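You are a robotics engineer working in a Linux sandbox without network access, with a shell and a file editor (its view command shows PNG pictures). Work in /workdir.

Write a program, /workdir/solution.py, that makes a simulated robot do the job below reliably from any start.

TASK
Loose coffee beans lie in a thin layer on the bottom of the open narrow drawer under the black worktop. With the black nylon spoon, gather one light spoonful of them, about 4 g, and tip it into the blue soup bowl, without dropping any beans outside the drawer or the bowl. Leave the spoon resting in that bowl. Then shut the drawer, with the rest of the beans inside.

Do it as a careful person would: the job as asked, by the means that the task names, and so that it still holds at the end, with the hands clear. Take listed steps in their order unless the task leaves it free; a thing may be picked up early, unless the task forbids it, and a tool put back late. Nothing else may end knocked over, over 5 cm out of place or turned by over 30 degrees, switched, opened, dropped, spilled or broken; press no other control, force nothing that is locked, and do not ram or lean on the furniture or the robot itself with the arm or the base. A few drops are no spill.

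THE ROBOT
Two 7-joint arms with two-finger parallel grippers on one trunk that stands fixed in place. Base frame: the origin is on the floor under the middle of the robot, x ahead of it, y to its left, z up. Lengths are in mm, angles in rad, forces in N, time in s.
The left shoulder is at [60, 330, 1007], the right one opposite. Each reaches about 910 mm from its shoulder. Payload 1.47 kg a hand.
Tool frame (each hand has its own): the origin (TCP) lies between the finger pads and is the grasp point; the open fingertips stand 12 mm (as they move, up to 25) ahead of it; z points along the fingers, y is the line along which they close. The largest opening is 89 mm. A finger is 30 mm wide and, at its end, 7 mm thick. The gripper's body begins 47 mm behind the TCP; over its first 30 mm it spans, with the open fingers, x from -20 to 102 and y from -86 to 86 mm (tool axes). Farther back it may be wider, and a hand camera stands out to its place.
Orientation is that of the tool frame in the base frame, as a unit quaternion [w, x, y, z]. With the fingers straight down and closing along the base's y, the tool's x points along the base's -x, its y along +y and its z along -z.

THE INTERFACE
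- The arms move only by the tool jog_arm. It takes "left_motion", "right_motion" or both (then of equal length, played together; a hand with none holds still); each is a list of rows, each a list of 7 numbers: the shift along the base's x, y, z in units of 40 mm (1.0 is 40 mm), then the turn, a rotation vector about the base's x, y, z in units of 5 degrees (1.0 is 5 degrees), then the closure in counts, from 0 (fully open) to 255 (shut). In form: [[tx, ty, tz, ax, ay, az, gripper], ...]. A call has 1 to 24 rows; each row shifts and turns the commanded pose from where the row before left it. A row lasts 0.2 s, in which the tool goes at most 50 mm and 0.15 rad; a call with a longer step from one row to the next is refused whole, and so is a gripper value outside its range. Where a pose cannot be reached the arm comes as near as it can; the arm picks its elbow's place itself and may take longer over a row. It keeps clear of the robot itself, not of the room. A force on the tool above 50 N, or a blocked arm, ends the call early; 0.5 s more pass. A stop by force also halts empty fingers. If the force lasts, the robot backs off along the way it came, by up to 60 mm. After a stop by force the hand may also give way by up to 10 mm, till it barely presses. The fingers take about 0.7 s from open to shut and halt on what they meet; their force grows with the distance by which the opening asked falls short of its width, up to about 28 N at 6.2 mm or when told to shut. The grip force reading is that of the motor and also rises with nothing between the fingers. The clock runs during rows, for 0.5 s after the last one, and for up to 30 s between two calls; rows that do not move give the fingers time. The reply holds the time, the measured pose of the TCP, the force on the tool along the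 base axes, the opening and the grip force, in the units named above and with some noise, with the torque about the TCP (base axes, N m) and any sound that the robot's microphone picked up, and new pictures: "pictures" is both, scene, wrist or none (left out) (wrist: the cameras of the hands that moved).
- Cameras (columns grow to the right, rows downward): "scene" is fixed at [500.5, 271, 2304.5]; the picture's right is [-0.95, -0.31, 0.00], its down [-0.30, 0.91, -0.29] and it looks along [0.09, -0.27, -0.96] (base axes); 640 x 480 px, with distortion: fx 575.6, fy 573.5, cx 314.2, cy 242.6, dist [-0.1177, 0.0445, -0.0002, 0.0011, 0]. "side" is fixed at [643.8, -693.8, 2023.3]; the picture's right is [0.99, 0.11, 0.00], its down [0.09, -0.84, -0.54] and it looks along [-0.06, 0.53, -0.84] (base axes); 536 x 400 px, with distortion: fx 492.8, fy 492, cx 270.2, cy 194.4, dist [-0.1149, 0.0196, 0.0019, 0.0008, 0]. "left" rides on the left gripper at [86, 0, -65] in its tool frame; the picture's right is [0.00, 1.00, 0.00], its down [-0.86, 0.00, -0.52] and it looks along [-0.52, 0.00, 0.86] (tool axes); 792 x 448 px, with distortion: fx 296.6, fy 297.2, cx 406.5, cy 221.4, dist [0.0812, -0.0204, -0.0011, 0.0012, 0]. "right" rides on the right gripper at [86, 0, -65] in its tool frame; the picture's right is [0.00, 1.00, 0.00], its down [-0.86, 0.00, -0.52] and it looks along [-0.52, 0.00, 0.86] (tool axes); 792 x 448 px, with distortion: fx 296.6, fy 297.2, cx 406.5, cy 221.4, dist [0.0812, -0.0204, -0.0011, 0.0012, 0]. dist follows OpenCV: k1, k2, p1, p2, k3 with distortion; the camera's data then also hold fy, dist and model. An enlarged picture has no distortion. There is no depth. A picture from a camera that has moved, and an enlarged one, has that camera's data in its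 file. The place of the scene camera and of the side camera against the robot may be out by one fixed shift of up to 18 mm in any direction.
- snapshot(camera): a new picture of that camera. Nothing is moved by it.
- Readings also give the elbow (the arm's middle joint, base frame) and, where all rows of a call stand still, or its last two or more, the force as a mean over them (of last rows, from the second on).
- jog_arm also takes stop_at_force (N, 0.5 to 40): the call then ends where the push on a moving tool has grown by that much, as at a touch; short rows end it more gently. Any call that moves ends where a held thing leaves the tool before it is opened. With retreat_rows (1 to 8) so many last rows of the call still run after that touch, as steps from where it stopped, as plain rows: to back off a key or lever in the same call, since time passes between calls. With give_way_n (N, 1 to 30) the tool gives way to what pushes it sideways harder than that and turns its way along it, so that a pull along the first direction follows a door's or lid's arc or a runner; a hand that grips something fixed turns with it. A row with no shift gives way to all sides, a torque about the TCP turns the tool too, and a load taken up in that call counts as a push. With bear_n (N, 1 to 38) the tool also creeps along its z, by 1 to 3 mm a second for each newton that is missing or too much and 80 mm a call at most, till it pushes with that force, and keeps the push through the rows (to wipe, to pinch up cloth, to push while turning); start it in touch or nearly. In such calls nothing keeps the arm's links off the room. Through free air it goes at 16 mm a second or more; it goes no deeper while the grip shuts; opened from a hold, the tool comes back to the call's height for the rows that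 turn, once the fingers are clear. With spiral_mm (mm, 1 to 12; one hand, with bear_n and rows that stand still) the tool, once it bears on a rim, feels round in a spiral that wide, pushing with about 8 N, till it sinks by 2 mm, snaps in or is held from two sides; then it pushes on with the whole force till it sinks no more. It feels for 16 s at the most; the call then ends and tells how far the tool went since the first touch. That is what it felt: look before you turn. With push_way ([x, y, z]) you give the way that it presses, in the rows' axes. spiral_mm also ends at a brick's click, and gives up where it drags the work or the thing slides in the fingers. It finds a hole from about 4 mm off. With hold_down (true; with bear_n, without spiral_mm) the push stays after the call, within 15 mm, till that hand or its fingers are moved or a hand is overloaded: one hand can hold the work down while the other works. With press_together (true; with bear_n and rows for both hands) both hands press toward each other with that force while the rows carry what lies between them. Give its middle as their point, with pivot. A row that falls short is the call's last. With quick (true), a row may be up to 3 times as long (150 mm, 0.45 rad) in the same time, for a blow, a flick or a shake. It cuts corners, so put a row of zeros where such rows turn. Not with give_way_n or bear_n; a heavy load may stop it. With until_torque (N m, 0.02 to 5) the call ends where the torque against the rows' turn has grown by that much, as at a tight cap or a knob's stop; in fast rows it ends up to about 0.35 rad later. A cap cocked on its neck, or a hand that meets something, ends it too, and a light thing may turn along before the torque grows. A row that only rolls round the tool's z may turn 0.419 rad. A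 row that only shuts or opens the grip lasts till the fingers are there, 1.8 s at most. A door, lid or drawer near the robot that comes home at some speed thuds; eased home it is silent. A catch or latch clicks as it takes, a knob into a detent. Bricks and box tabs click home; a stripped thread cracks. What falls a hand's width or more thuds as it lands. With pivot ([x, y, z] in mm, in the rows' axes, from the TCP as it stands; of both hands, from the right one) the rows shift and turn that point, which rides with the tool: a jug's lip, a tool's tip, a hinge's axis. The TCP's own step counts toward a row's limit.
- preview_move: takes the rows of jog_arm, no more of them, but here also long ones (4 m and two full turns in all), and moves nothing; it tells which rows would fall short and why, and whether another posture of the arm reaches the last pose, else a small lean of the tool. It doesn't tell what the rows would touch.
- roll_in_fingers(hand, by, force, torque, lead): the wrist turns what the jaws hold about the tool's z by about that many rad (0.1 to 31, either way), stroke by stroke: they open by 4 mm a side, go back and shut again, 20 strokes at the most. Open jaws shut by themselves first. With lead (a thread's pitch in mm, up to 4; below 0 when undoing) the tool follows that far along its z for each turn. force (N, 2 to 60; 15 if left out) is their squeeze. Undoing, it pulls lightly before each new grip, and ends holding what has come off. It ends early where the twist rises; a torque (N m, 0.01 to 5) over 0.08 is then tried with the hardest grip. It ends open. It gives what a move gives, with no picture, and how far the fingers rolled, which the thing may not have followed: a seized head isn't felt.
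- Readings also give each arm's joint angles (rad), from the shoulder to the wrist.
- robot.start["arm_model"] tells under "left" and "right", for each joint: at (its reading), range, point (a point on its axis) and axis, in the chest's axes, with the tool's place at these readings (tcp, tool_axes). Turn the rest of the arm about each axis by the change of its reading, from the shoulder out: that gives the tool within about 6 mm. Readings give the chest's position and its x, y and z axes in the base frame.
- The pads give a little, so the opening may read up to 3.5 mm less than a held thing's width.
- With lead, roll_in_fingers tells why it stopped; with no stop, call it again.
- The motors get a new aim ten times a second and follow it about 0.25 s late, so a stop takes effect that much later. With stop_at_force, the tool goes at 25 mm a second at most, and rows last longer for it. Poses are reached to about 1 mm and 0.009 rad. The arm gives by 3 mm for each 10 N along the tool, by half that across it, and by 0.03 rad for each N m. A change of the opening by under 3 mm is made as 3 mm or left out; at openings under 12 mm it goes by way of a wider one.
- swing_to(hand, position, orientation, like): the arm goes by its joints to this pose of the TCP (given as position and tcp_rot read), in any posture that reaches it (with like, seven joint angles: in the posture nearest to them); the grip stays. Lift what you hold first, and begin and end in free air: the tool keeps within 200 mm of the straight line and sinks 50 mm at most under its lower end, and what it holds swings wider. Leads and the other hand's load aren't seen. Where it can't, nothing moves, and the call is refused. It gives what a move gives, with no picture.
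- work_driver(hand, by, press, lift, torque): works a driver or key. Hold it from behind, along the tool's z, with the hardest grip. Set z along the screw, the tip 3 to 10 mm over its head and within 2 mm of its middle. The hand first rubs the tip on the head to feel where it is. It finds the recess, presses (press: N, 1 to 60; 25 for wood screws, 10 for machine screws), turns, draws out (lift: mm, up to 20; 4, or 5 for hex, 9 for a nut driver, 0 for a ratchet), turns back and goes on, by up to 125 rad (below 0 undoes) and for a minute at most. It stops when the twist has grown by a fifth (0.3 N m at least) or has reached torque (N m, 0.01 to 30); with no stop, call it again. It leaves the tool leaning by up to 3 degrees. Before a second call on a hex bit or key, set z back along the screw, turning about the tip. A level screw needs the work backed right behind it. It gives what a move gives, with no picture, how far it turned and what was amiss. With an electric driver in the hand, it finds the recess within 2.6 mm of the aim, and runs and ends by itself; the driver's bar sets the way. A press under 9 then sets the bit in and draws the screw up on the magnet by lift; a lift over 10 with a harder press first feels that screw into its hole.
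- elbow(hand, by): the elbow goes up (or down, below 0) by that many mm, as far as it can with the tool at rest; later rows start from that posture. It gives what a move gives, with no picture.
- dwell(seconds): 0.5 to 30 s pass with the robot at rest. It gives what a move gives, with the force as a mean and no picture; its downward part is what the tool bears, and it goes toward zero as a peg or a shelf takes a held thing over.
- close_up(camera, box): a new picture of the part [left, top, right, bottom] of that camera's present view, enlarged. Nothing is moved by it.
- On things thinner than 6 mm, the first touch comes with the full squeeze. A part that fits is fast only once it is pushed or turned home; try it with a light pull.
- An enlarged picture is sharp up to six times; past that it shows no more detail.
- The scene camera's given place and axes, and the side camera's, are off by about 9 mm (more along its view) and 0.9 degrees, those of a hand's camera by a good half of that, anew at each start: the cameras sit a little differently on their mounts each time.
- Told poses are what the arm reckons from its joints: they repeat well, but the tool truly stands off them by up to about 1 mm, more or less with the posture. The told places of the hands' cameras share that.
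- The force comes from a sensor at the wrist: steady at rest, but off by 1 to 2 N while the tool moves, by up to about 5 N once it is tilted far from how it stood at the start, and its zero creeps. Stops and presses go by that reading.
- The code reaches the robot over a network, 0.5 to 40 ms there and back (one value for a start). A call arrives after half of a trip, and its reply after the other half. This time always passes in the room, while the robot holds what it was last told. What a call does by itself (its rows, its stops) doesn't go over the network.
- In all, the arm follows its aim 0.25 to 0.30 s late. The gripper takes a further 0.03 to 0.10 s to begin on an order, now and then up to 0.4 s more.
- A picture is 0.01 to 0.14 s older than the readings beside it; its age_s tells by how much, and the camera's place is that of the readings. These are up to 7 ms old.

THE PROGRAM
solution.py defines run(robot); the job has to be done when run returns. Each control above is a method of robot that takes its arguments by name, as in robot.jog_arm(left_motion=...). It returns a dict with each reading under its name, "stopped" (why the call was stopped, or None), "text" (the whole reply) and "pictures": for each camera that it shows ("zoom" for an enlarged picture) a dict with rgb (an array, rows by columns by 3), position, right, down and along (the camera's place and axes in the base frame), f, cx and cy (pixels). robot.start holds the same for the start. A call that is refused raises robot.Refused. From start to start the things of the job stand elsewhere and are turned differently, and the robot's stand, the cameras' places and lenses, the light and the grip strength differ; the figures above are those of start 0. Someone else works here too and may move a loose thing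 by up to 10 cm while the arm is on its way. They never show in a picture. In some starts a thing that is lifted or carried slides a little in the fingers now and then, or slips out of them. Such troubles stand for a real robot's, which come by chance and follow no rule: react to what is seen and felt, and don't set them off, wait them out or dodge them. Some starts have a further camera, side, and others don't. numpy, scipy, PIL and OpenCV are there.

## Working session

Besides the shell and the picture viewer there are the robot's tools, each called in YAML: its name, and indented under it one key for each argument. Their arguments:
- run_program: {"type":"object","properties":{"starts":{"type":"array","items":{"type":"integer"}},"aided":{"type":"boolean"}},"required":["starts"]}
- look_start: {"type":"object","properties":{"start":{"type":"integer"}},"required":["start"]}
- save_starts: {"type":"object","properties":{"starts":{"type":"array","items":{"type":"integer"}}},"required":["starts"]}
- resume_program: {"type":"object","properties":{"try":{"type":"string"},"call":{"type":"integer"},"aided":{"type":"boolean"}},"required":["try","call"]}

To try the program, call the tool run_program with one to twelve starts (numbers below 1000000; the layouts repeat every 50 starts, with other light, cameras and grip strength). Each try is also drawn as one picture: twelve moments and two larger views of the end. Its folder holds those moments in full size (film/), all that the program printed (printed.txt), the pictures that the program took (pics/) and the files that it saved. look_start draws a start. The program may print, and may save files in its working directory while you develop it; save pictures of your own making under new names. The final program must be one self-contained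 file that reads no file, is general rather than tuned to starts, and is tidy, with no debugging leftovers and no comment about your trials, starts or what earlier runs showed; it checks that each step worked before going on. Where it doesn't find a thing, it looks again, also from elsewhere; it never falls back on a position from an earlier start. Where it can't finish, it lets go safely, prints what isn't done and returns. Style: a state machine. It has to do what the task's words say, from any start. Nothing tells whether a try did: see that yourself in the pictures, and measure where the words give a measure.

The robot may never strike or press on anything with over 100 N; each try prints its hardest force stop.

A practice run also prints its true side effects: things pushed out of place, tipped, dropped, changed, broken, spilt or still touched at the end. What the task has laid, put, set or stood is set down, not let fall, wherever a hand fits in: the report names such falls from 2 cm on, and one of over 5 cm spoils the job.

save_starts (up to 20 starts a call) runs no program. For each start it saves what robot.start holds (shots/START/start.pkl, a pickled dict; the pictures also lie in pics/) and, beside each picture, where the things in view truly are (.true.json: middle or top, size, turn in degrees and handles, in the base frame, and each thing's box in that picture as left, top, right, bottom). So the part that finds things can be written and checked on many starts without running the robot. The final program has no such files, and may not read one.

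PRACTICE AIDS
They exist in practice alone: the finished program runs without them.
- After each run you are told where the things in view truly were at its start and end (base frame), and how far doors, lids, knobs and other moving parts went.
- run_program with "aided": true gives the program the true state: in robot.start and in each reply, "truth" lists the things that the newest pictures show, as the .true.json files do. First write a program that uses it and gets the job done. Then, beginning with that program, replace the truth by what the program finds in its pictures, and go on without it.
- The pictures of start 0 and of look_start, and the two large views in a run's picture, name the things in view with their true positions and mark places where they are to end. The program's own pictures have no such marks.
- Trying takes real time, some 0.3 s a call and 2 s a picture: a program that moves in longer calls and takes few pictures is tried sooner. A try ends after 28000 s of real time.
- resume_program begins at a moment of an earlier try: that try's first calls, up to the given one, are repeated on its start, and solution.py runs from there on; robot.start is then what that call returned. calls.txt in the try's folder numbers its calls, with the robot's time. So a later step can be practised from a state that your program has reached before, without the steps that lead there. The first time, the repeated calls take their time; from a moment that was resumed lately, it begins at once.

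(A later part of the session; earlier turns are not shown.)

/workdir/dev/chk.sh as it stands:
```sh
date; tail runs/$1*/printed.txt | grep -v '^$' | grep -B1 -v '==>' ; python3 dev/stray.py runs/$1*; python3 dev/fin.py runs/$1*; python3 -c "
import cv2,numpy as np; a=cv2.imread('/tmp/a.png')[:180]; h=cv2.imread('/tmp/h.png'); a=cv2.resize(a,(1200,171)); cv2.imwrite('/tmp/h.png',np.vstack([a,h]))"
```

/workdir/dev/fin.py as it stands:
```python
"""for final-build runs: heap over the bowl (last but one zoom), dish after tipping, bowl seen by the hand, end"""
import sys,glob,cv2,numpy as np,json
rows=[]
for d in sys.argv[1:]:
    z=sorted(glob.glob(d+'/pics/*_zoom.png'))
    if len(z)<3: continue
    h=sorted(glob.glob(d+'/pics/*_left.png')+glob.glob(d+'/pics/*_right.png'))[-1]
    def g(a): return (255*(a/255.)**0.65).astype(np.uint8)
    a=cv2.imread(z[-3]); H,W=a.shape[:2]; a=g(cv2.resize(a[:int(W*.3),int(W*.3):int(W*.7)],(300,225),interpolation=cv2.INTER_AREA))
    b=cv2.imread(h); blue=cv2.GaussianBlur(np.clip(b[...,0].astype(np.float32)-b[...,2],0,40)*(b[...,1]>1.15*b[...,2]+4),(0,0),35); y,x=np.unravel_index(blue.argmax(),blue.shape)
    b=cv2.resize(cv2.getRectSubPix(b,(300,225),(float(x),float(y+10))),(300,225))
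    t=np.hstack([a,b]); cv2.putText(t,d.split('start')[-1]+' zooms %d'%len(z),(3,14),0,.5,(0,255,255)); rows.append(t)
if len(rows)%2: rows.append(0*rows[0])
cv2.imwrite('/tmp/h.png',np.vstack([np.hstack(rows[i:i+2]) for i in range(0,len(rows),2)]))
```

View /tmp/h.png

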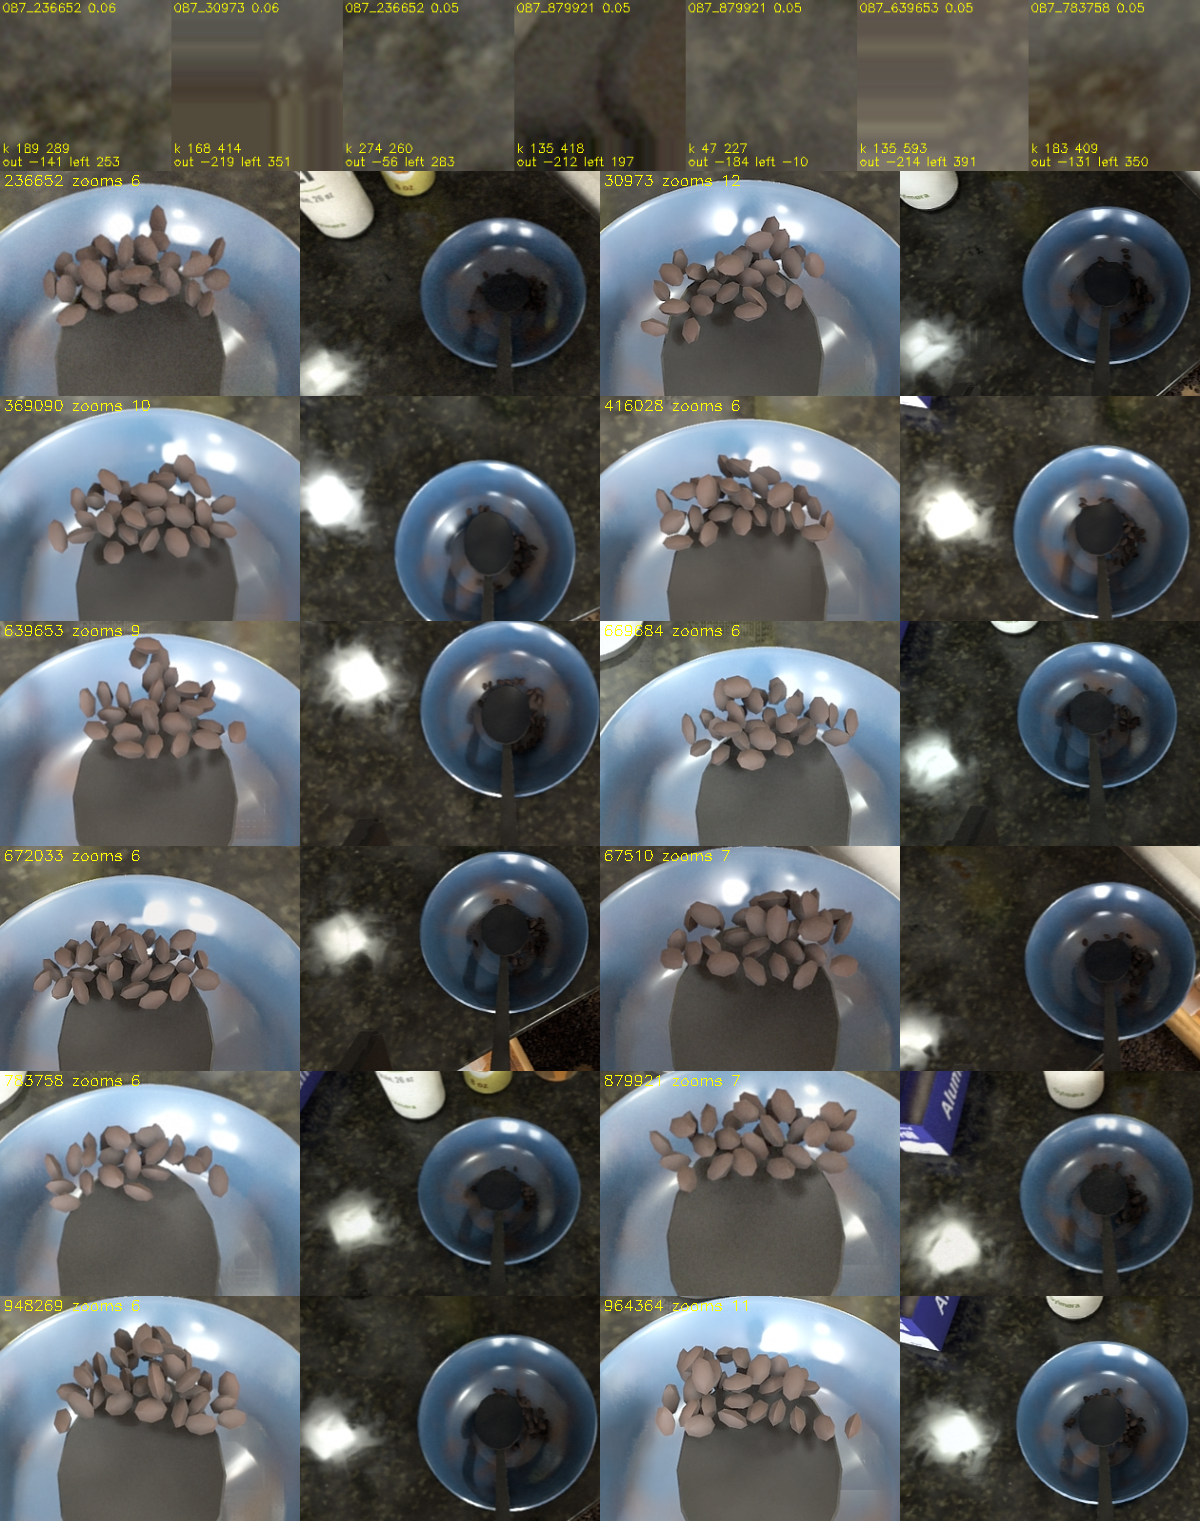

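run_program:
  starts: [95555,822345,74629,596649,719106,203176,429475,835761,932131,810951,101667,782500]

```text
start 95555: the program ran to its end; ended at 165 s after 79 calls; force stops 0; side effects: none; picture: runs/088_start95555/film.png
truly, at the start (base frame, mm): nylon spoon middle [481.0, 574.0, 919.0], turned 5.0 degrees; narrow cabinet drawer middle [456.0, 137.0, 767.0], slid to 420.0 (shut 0.0, open 430.0); soup bowl middle [714.0, 290.0, 943.0], turned 40.0 degrees
truly, at the end (base frame, mm): nylon spoon middle [665.0, 295.0, 964.0], turned -92.0 degrees; narrow cabinet drawer middle [760.0, 427.0, 767.0], slid to -0.0 (shut 0.0, open 430.0); soup bowl middle [714.0, 290.0, 943.0], turned 40.0 degrees; front left burner knob middle [802.0, -2.0, 842.0], turned to 0.0 degrees (shut 0.0, open 200.0); sign slider middle [292.0, 553.0, 599.0], slid to -0.0 (shut 0.0, open 88.0)
truly, parts that move: narrow cabinet drawer slides from 0 (shut) to 430 (open) mm: 420 at the start, -0 to 420 on the way, -0 at the end; dishwasher cycle button slides from 0 (shut) to 2 (open) mm: -0 at the start, -0 to -0 on the way, -0 at the end; dishwasher dry button slides from 0 (shut) to 2 (open) mm: -0 at the start, -0 to -0 on the way, -0 at the end; dishwasher start button slides from 0 (shut) to 2 (open) mm: -0 at the start, -0 to -0 on the way, -0 at the end; front left burner knob turns from 0 (shut) to 200 (open) degrees: 0 at the start, 0 to 0 on the way, 0 at the end; foil box lid turns from 0 (shut) to 130 (open) degrees: 58 at the start, 58 to 58 on the way, 58 at the end; sign slider slides from 0 (shut) to 88 (open) mm: -0 at the start, -0 to -0 on the way, -0 at the end; back left burner knob turns from 0 (shut) to 200 (open) degrees: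 0 at the start, 0 to 0 on the way, 0 at the end

start 822345: the program ran to its end; ended at 228 s after 113 calls; force stops 0; side effects: none; picture: runs/088_start822345/film.png
truly, at the start (base frame, mm): nylon spoon middle [399.0, 680.0, 919.0], turned 34.0 degrees; narrow cabinet drawer middle [420.0, 154.0, 767.0], slid to 420.0 (shut 0.0, open 430.0); soup bowl middle [559.0, 508.0, 943.0], turned 23.0 degrees; dishwasher cycle button middle [354.0, 473.0, 812.0], slid to -0.0 (shut 0.0, open 2.0); dishwasher dry button middle [375.0, 451.0, 805.0], slid to -0.0 (shut 0.0, open 2.0)
truly, at the end (base frame, mm): nylon spoon middle [515.0, 492.0, 962.0], turned -74.0 degrees; narrow cabinet drawer middle [722.0, 446.0, 767.0], slid to -0.0 (shut 0.0, open 430.0); soup bowl middle [559.0, 508.0, 943.0], turned 23.0 degrees; dishwasher start button middle [399.0, 427.0, 805.0], slid to -0.0 (shut 0.0, open 2.0); front left burner knob middle [768.0, 18.0, 842.0], turned to 0.0 degrees (shut 0.0, open 200.0); sign slider middle [253.0, 569.0, 599.0], slid to -0.0 (shut 0.0, open 88.0)
truly, parts that move: narrow cabinet drawer slides from 0 (shut) to 430 (open) mm: 420 at the start, -0 to 420 on the way, -0 at the end; dishwasher cycle button slides from 0 (shut) to 2 (open) mm: -0 at the start, -0 to -0 on the way, -0 at the end; dishwasher dry button slides from 0 (shut) to 2 (open) mm: -0 at the start, -0 to -0 on the way, -0 at the end; dishwasher start button slides from 0 (shut) to 2 (open) mm: -0 at the start, -0 to -0 on the way, -0 at the end; front left burner knob turns from 0 (shut) to 200 (open) degrees: 0 at the start, 0 to 0 on the way, 0 at the end; foil box lid turns from 0 (shut) to 130 (open) degrees: 58 at the start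, 58 to 58 on the way, 58 at the end; sign slider slides from 0 (shut) to 88 (open) mm: -0 at the start, -0 to -0 on the way, -0 at the end; back left burner knob turns from 0 (shut) to 200 (open) degrees: 0 at the start, 0 to 0 on the way, 0 at the end

start 74629: the program ran to its end; ended at 255 s after 134 calls; force stops 0; side effects: none; picture: runs/088_start74629/film.png
truly, at the start (base frame, mm): nylon spoon middle [697.0, 510.0, 919.0], turned -150.0 degrees; narrow cabinet drawer middle [426.0, 111.0, 767.0], slid to 420.0 (shut 0.0, open 430.0); soup bowl middle [668.0, 335.0, 943.0], turned -48.0 degrees; dishwasher cycle button middle [390.0, 434.0, 812.0], slid to -0.0 (shut 0.0, open 2.0); dishwasher dry button middle [409.0, 411.0, 805.0], slid to -0.0 (shut 0.0, open 2.0); dishwasher start button middle [430.0, 384.0, 805.0], slid to -0.0 (shut 0.0, open 2.0)
truly, at the end (base frame, mm): nylon spoon middle [620.0, 335.0, 964.0], turned -94.0 degrees; narrow cabinet drawer middle [753.0, 375.0, 767.0], slid to -0.0 (shut 0.0, open 430.0); soup bowl middle [668.0, 335.0, 943.0], turned -48.0 degrees; dishwasher start button middle [430.0, 384.0, 805.0], slid to -0.0 (shut 0.0, open 2.0); front left burner knob middle [760.0, -56.0, 842.0], turned to 0.0 degrees (shut 0.0, open 200.0); sign slider middle [298.0, 539.0, 599.0], slid to -0.0 (shut 0.0, open 88.0)
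truly, parts that move: narrow cabinet drawer slides from 0 (shut) to 430 (open) mm: 420 at the start, -0 to 420 on the way, -0 at the end; dishwasher cycle button slides from 0 (shut) to 2 (open) mm: -0 at the start, -0 to -0 on the way, -0 at the end; dishwasher dry button slides from 0 (shut) to 2 (open) mm: -0 at the start, -0 to -0 on the way, -0 at the end; dishwasher start button slides from 0 (shut) to 2 (open) mm: -0 at the start, -0 to -0 on the way, -0 at the end; front left burner knob turns from 0 (shut) to 200 (open) degrees: 0 at the start, 0 to 0 on the way, 0 at the end; foil box lid turns from 0 (shut) to 130 (open) degrees: 58 at the start, 58 to 58 on the way, 58 at the end; sign slider slides from 0 (shut) to 88 (open) mm: -0 at the start, -0 to -0 on the way, -0 at the end; back left burner knob turns from 0 (shut) to 200 (open) degrees: 0 at the start, 0 to 0 on the way, 0 at the end

start 596649: the program ran to its end; ended at 215 s after 108 calls; force stops 0; side effects: none; picture: runs/088_start596649/film.png
truly, at the start (base frame, mm): nylon spoon middle [681.0, 213.0, 919.0], turned 126.0 degrees; narrow cabinet drawer middle [404.0, -239.0, 767.0], slid to 420.0 (shut 0.0, open 430.0); soup bowl middle [665.0, -201.0, 943.0], turned -90.0 degrees; dishwasher cycle button middle [559.0, 47.0, 812.0], slid to -0.0 (shut 0.0, open 2.0); dishwasher dry button middle [561.0, 17.0, 805.0], slid to -0.0 (shut 0.0, open 2.0); dishwasher start button middle [564.0, -17.0, 805.0], slid to -0.0 (shut 0.0, open 2.0)
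truly, at the end (base frame, mm): nylon spoon middle [629.0, -167.0, 964.0], turned -136.0 degrees; narrow cabinet drawer middle [823.0, -210.0, 767.0], slid to -0.0 (shut 0.0, open 430.0); soup bowl middle [665.0, -201.0, 943.0], turned -90.0 degrees; dishwasher start button middle [564.0, -17.0, 805.0], slid to -0.0 (shut 0.0, open 2.0); dishwasher cycle button middle [559.0, 47.0, 812.0], slid to -0.0 (shut 0.0, open 2.0); front left burner knob middle [583.0, -567.0, 842.0], turned to 0.0 degrees (shut 0.0, open 200.0); sign slider middle [544.0, 186.0, 599.0], slid to -0.0 (shut 0.0, open 88.0)
truly, parts that move: narrow cabinet drawer slides from 0 (shut) to 430 (open) mm: 420 at the start, -0 to 420 on the way, -0 at the end; dishwasher cycle button slides from 0 (shut) to 2 (open) mm: -0 at the start, -0 to -0 on the way, -0 at the end; dishwasher dry button slides from 0 (shut) to 2 (open) mm: -0 at the start, -0 to -0 on the way, -0 at the end; dishwasher start button slides from 0 (shut) to 2 (open) mm: -0 at the start, -0 to -0 on the way, -0 at the end; front left burner knob turns from 0 (shut) to 200 (open) degrees: 0 at the start, 0 to 0 on the way, 0 at the end; foil box lid turns from 0 (shut) to 130 (open) degrees: 58 at the start, 58 to 58 on the way, 58 at the end; sign slider slides from 0 (shut) to 88 (open) mm: -0 at the start, -0 to -0 on the way, -0 at the end; back left burner knob turns from 0 (shut) to 200 (open) degrees: 0 at the start, 0 to 0 on the way, 0 at the end

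start 719106: the program ran to its end; ended at 214 s after 101 calls; force stops 0; side effects: none; picture: runs/088_start719106/film.png
truly, at the start (base frame, mm): nylon spoon middle [781.0, 243.0, 919.0], turned -42.0 degrees; narrow cabinet drawer middle [427.0, -95.0, 767.0], slid to 420.0 (shut 0.0, open 430.0); soup bowl middle [757.0, -125.0, 943.0], turned 139.0 degrees
truly, at the end (base frame, mm): nylon spoon middle [718.0, -95.0, 964.0], turned -120.0 degrees; narrow cabinet drawer middle [846.0, -61.0, 767.0], slid to -0.0 (shut 0.0, open 430.0); soup bowl middle [757.0, -125.0, 943.0], turned 139.0 degrees; front left burner knob middle [610.0, -421.0, 842.0], turned to 0.0 degrees (shut 0.0, open 200.0); sign slider middle [562.0, 332.0, 599.0], slid to -0.0 (shut 0.0, open 88.0)
truly, parts that move: narrow cabinet drawer slides from 0 (shut) to 430 (open) mm: 420 at the start, -0 to 420 on the way, -0 at the end; dishwasher cycle button slides from 0 (shut) to 2 (open) mm: -0 at the start, -0 to -0 on the way, -0 at the end; dishwasher dry button slides from 0 (shut) to 2 (open) mm: -0 at the start, -0 to -0 on the way, -0 at the end; dishwasher start button slides from 0 (shut) to 2 (open) mm: -0 at the start, -0 to -0 on the way, -0 at the end; front left burner knob turns from 0 (shut) to 200 (open) degrees: 0 at the start, 0 to 0 on the way, 0 at the end; foil box lid turns from 0 (shut) to 130 (open) degrees: 58 at the start, 58 to 58 on the way, 58 at the end; sign slider slides from 0 (shut) to 88 (open) mm: -0 at the start, -0 to -0 on the way, -0 at the end; back left burner knob turns from 0 (shut) to 200 (open) degrees: 0 at the start, 0 to 0 on the way, 0 at the end

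start 203176: the program ran to its end; ended at 203 s after 101 calls; force stops 0; side effects: none; picture: runs/088_start203176/film.png
truly, at the start (base frame, mm): nylon spoon middle [818.0, 178.0, 919.0], turned 8.0 degrees; narrow cabinet drawer middle [404.0, -194.0, 767.0], slid to 420.0 (shut 0.0, open 430.0); soup bowl middle [694.0, -37.0, 943.0], turned 35.0 degrees
truly, at the end (base frame, mm): nylon spoon middle [656.0, -10.0, 962.0], turned -119.0 degrees; narrow cabinet drawer middle [824.0, -172.0, 767.0], slid to -0.0 (shut 0.0, open 430.0); soup bowl middle [694.0, -37.0, 943.0], turned 35.0 degrees; front left burner knob middle [577.0, -525.0, 842.0], turned to 0.0 degrees (shut 0.0, open 200.0); sign slider middle [551.0, 229.0, 599.0], slid to -0.0 (shut 0.0, open 88.0)
truly, parts that move: narrow cabinet drawer slides from 0 (shut) to 430 (open) mm: 420 at the start, -0 to 420 on the way, -0 at the end; dishwasher cycle button slides from 0 (shut) to 2 (open) mm: -0 at the start, -0 to -0 on the way, -0 at the end; dishwasher dry button slides from 0 (shut) to 2 (open) mm: -0 at the start, -0 to -0 on the way, -0 at the end; dishwasher start button slides from 0 (shut) to 2 (open) mm: -0 at the start, -0 to -0 on the way, -0 at the end; foil box lid turns from 0 (shut) to 130 (open) degrees: 58 at the start, 58 to 58 on the way, 58 at the end; sign slider slides from 0 (shut) to 88 (open) mm: -0 at the start, -0 to -0 on the way, -0 at the end; front left burner knob turns from 0 (shut) to 200 (open) degrees: 0 at the start, 0 to 0 on the way, 0 at the end; back left burner knob turns from 0 (shut) to 200 (open) degrees: 0 at the start, 0 to 0 on the way, 0 at the end

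start 429475: the program ran to its end; ended at 166 s after 81 calls; force stops 0; side effects: none; picture: runs/088_start429475/film.png
truly, at the start (base frame, mm): nylon spoon middle [794.0, 244.0, 919.0], turned -58.0 degrees; narrow cabinet drawer middle [419.0, -234.0, 767.0], slid to 420.0 (shut 0.0, open 430.0); soup bowl middle [777.0, -130.0, 943.0], turned 78.0 degrees
truly, at the end (base frame, mm): nylon spoon middle [738.0, -105.0, 963.0], turned -119.0 degrees; narrow cabinet drawer middle [838.0, -265.0, 767.0], slid to -0.0 (shut 0.0, open 430.0); soup bowl middle [777.0, -130.0, 943.0], turned 78.0 degrees; front left burner knob middle [549.0, -584.0, 842.0], turned to 0.0 degrees (shut 0.0, open 200.0); sign slider middle [618.0, 167.0, 599.0], slid to -0.0 (shut 0.0, open 88.0)
truly, parts that move: narrow cabinet drawer slides from 0 (shut) to 430 (open) mm: 420 at the start, -0 to 420 on the way, -0 at the end; dishwasher start button slides from 0 (shut) to 2 (open) mm: -0 at the start, -0 to -0 on the way, -0 at the end; dishwasher cycle button slides from 0 (shut) to 2 (open) mm: -0 at the start, -0 to -0 on the way, -0 at the end; dishwasher dry button slides from 0 (shut) to 2 (open) mm: -0 at the start, -0 to -0 on the way, -0 at the end; front left burner knob turns from 0 (shut) to 200 (open) degrees: 0 at the start, 0 to 0 on the way, 0 at the end; sign slider slides from 0 (shut) to 88 (open) mm: -0 at the start, -0 to -0 on the way, -0 at the end; back left burner knob turns from 0 (shut) to 200 (open) degrees: 0 at the start, 0 to 0 on the way, 0 at the end; foil box lid turns from 0 (shut) to 130 (open) degrees: 58 at the start, 58 to 58 on the way, 58 at the end

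start 835761: the program ran to its end; ended at 159 s after 80 calls; force stops 0; side effects: none; picture: runs/088_start835761/film.png
truly, at the start (base frame, mm): nylon spoon middle [688.0, 131.0, 919.0], turned -173.0 degrees; narrow cabinet drawer middle [419.0, -128.0, 767.0], slid to 420.0 (shut 0.0, open 430.0); soup bowl middle [715.0, -181.0, 943.0], turned -163.0 degrees; dishwasher cycle button middle [587.0, 151.0, 812.0], slid to -0.0 (shut 0.0, open 2.0); dishwasher dry button middle [588.0, 121.0, 805.0], slid to -0.0 (shut 0.0, open 2.0); dishwasher start button middle [589.0, 87.0, 805.0], slid to -0.0 (shut 0.0, open 2.0)
truly, at the end (base frame, mm): nylon spoon middle [677.0, -147.0, 964.0], turned -121.0 degrees; narrow cabinet drawer middle [839.0, -118.0, 767.0], slid to -0.0 (shut 0.0, open 430.0); soup bowl middle [715.0, -181.0, 943.0], turned -163.0 degrees; dishwasher start button middle [589.0, 87.0, 805.0], slid to -0.0 (shut 0.0, open 2.0); dishwasher cycle button middle [587.0, 151.0, 812.0], slid to -0.0 (shut 0.0, open 2.0); front left burner knob middle [583.0, -464.0, 842.0], turned to 0.0 degrees (shut 0.0, open 200.0); sign slider middle [578.0, 290.0, 599.0], slid to -0.0 (shut 0.0, open 88.0)
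truly, parts that move: narrow cabinet drawer slides from 0 (shut) to 430 (open) mm: 420 at the start, -0 to 420 on the way, -0 at the end; dishwasher cycle button slides from 0 (shut) to 2 (open) mm: -0 at the start, -0 to -0 on the way, -0 at the end; dishwasher dry button slides from 0 (shut) to 2 (open) mm: -0 at the start, -0 to -0 on the way, -0 at the end; dishwasher start button slides from 0 (shut) to 2 (open) mm: -0 at the start, -0 to -0 on the way, -0 at the end; front left burner knob turns from 0 (shut) to 200 (open) degrees: 0 at the start, 0 to 0 on the way, 0 at the end; foil box lid turns from 0 (shut) to 130 (open) degrees: 58 at the start, 58 to 58 on the way, 58 at the end; sign slider slides from 0 (shut) to 88 (open) mm: -0 at the start, -0 to -0 on the way, -0 at the end; back left burner knob turns from 0 (shut) to 200 (open) degrees: 0 at the start, 0 to 0 on the way, 0 at the end

start 932131: the program ran to its end; ended at 271 s after 130 calls; force stops 0; side effects: none; picture: runs/088_start932131/film.png
truly, at the start (base frame, mm): nylon spoon middle [720.0, 594.0, 919.0], turned 17.0 degrees; narrow cabinet drawer middle [599.0, -49.0, 767.0], slid to 420.0 (shut 0.0, open 430.0); soup bowl middle [881.0, 132.0, 943.0], turned 118.0 degrees
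truly, at the end (base frame, mm): nylon spoon middle [832.0, 144.0, 965.0], turned -106.0 degrees; narrow cabinet drawer middle [926.0, 216.0, 767.0], slid to -0.0 (shut 0.0, open 430.0); soup bowl middle [881.0, 132.0, 943.0], turned 118.0 degrees; front left burner knob middle [934.0, -215.0, 842.0], turned to 0.0 degrees (shut 0.0, open 200.0); sign slider middle [469.0, 379.0, 599.0], slid to -0.0 (shut 0.0, open 88.0)
truly, parts that move: narrow cabinet drawer slides from 0 (shut) to 430 (open) mm: 420 at the start, -0 to 420 on the way, -0 at the end; dishwasher start button slides from 0 (shut) to 2 (open) mm: -0 at the start, -0 to -0 on the way, -0 at the end; dishwasher dry button slides from 0 (shut) to 2 (open) mm: -0 at the start, -0 to -0 on the way, -0 at the end; front left burner knob turns from 0 (shut) to 200 (open) degrees: 0 at the start, 0 to 0 on the way, 0 at the end; dishwasher cycle button slides from 0 (shut) to 2 (open) mm: -0 at the start, -0 to -0 on the way, -0 at the end; foil box lid turns from 0 (shut) to 130 (open) degrees: 58 at the start, 58 to 58 on the way, 58 at the end; sign slider slides from 0 (shut) to 88 (open) mm: -0 at the start, -0 to -0 on the way, -0 at the end; back left burner knob turns from 0 (shut) to 200 (open) degrees: 0 at the start, 0 to 0 on the way, 0 at the end

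start 810951: the program ran to its end; ended at 239 s after 119 calls; force stops 0; side effects: none; picture: runs/088_start810951/film.png
truly, at the start (base frame, mm): nylon spoon middle [749.0, 426.0, 919.0], turned 84.0 degrees; narrow cabinet drawer middle [433.0, -132.0, 767.0], slid to 420.0 (shut 0.0, open 430.0); soup bowl middle [724.0, 115.0, 943.0], turned 33.0 degrees
truly, at the end (base frame, mm): nylon spoon middle [678.0, 129.0, 963.0], turned -102.0 degrees; narrow cabinet drawer middle [852.0, -106.0, 767.0], slid to -0.0 (shut 0.0, open 430.0); soup bowl middle [724.0, 115.0, 943.0], turned 33.0 degrees; front left burner knob middle [609.0, -461.0, 842.0], turned to 0.0 degrees (shut 0.0, open 200.0); sign slider middle [576.0, 292.0, 599.0], slid to -0.0 (shut 0.0, open 88.0)
truly, parts that move: narrow cabinet drawer slides from 0 (shut) to 430 (open) mm: 420 at the start, -0 to 420 on the way, -0 at the end; dishwasher cycle button slides from 0 (shut) to 2 (open) mm: -0 at the start, -0 to -0 on the way, -0 at the end; dishwasher dry button slides from 0 (shut) to 2 (open) mm: -0 at the start, -0 to -0 on the way, -0 at the end; dishwasher start button slides from 0 (shut) to 2 (open) mm: -0 at the start, -0 to -0 on the way, -0 at the end; front left burner knob turns from 0 (shut) to 200 (open) degrees: 0 at the start, 0 to 0 on the way, 0 at the end; foil box lid turns from 0 (shut) to 130 (open) degrees: 58 at the start, 58 to 58 on the way, 58 at the end; sign slider slides from 0 (shut) to 88 (open) mm: -0 at the start, -0 to -0 on the way, -0 at the end; back left burner knob turns from 0 (shut) to 200 (open) degrees: 0 at the start, 0 to 0 on the way, 0 at the end

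start 101667: the program ran to its end; ended at 200 s after 100 calls; force stops 0; side effects: none; picture: runs/088_start101667/film.png
truly, at the start (base frame, mm): nylon spoon middle [806.0, 102.0, 919.0], turned 92.0 degrees; narrow cabinet drawer middle [411.0, -150.0, 767.0], slid to 420.0 (shut 0.0, open 430.0); soup bowl middle [744.0, -164.0, 943.0], turned 112.0 degrees
truly, at the end (base frame, mm): nylon spoon middle [703.0, -134.0, 964.0], turned -127.0 degrees; narrow cabinet drawer middle [831.0, -157.0, 767.0], slid to -0.0 (shut 0.0, open 430.0); soup bowl middle [744.0, -164.0, 943.0], turned 112.0 degrees; dishwasher start button middle [589.0, 58.0, 805.0], slid to -0.0 (shut 0.0, open 2.0); front left burner knob middle [561.0, -492.0, 842.0], turned to 0.0 degrees (shut 0.0, open 200.0); sign slider middle [586.0, 261.0, 599.0], slid to -0.0 (shut 0.0, open 88.0)
truly, parts that move: narrow cabinet drawer slides from 0 (shut) to 430 (open) mm: 420 at the start, -0 to 420 on the way, -0 at the end; dishwasher start button slides from 0 (shut) to 2 (open) mm: -0 at the start, -0 to -0 on the way, -0 at the end; dishwasher dry button slides from 0 (shut) to 2 (open) mm: -0 at the start, -0 to -0 on the way, -0 at the end; dishwasher cycle button slides from 0 (shut) to 2 (open) mm: -0 at the start, -0 to -0 on the way, -0 at the end; front left burner knob turns from 0 (shut) to 200 (open) degrees: 0 at the start, 0 to 0 on the way, 0 at the end; foil box lid turns from 0 (shut) to 130 (open) degrees: 58 at the start, 58 to 58 on the way, 58 at the end; sign slider slides from 0 (shut) to 88 (open) mm: -0 at the start, -0 to -0 on the way, -0 at the end; back left burner knob turns from 0 (shut) to 200 (open) degrees: 0 at the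 start, 0 to 0 on the way, 0 at the end

start 782500: the program ran to its end; ended at 274 s after 130 calls; force stops 0; side effects: none; picture: runs/088_start782500/film.png
truly, at the start (base frame, mm): nylon spoon middle [861.0, 111.0, 919.0], turned 18.0 degrees; narrow cabinet drawer middle [444.0, -163.0, 767.0], slid to 420.0 (shut 0.0, open 430.0); soup bowl middle [731.0, -197.0, 943.0], turned 64.0 degrees
truly, at the end (base frame, mm): nylon spoon middle [695.0, -163.0, 964.0], turned -126.0 degrees; narrow cabinet drawer middle [862.0, -117.0, 767.0], slid to -0.0 (shut 0.0, open 430.0); soup bowl middle [731.0, -197.0, 943.0], turned 64.0 degrees; dishwasher start button middle [595.0, 65.0, 805.0], slid to -0.0 (shut 0.0, open 2.0); dishwasher dry button middle [591.0, 99.0, 805.0], slid to -0.0 (shut 0.0, open 2.0); dishwasher cycle button middle [588.0, 129.0, 812.0], slid to -0.0 (shut 0.0, open 2.0); front left burner knob middle [635.0, -484.0, 842.0], turned to 0.0 degrees (shut 0.0, open 200.0); sign slider middle [567.0, 267.0, 599.0], slid to -0.0 (shut 0.0, open 88.0)
truly, parts that move: narrow cabinet drawer slides from 0 (shut) to 430 (open) mm: 420 at the start, -0 to 420 on the way, -0 at the end; dishwasher cycle button slides from 0 (shut) to 2 (open) mm: -0 at the start, -0 to -0 on the way, -0 at the end; dishwasher dry button slides from 0 (shut) to 2 (open) mm: -0 at the start, -0 to -0 on the way, -0 at the end; dishwasher start button slides from 0 (shut) to 2 (open) mm: -0 at the start, -0 to -0 on the way, -0 at the end; front left burner knob turns from 0 (shut) to 200 (open) degrees: 0 at the start, 0 to 0 on the way, 0 at the end; foil box lid turns from 0 (shut) to 130 (open) degrees: 58 at the start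, 58 to 58 on the way, 58 at the end; sign slider slides from 0 (shut) to 88 (open) mm: -0 at the start, -0 to -0 on the way, -0 at the end; back left burner knob turns from 0 (shut) to 200 (open) degrees: 0 at the start, 0 to 0 on the way, 0 at the end
```

```bash
cd /workdir && sh dev/chk.sh 088
```

```text
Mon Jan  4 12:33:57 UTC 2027
12 runs
```

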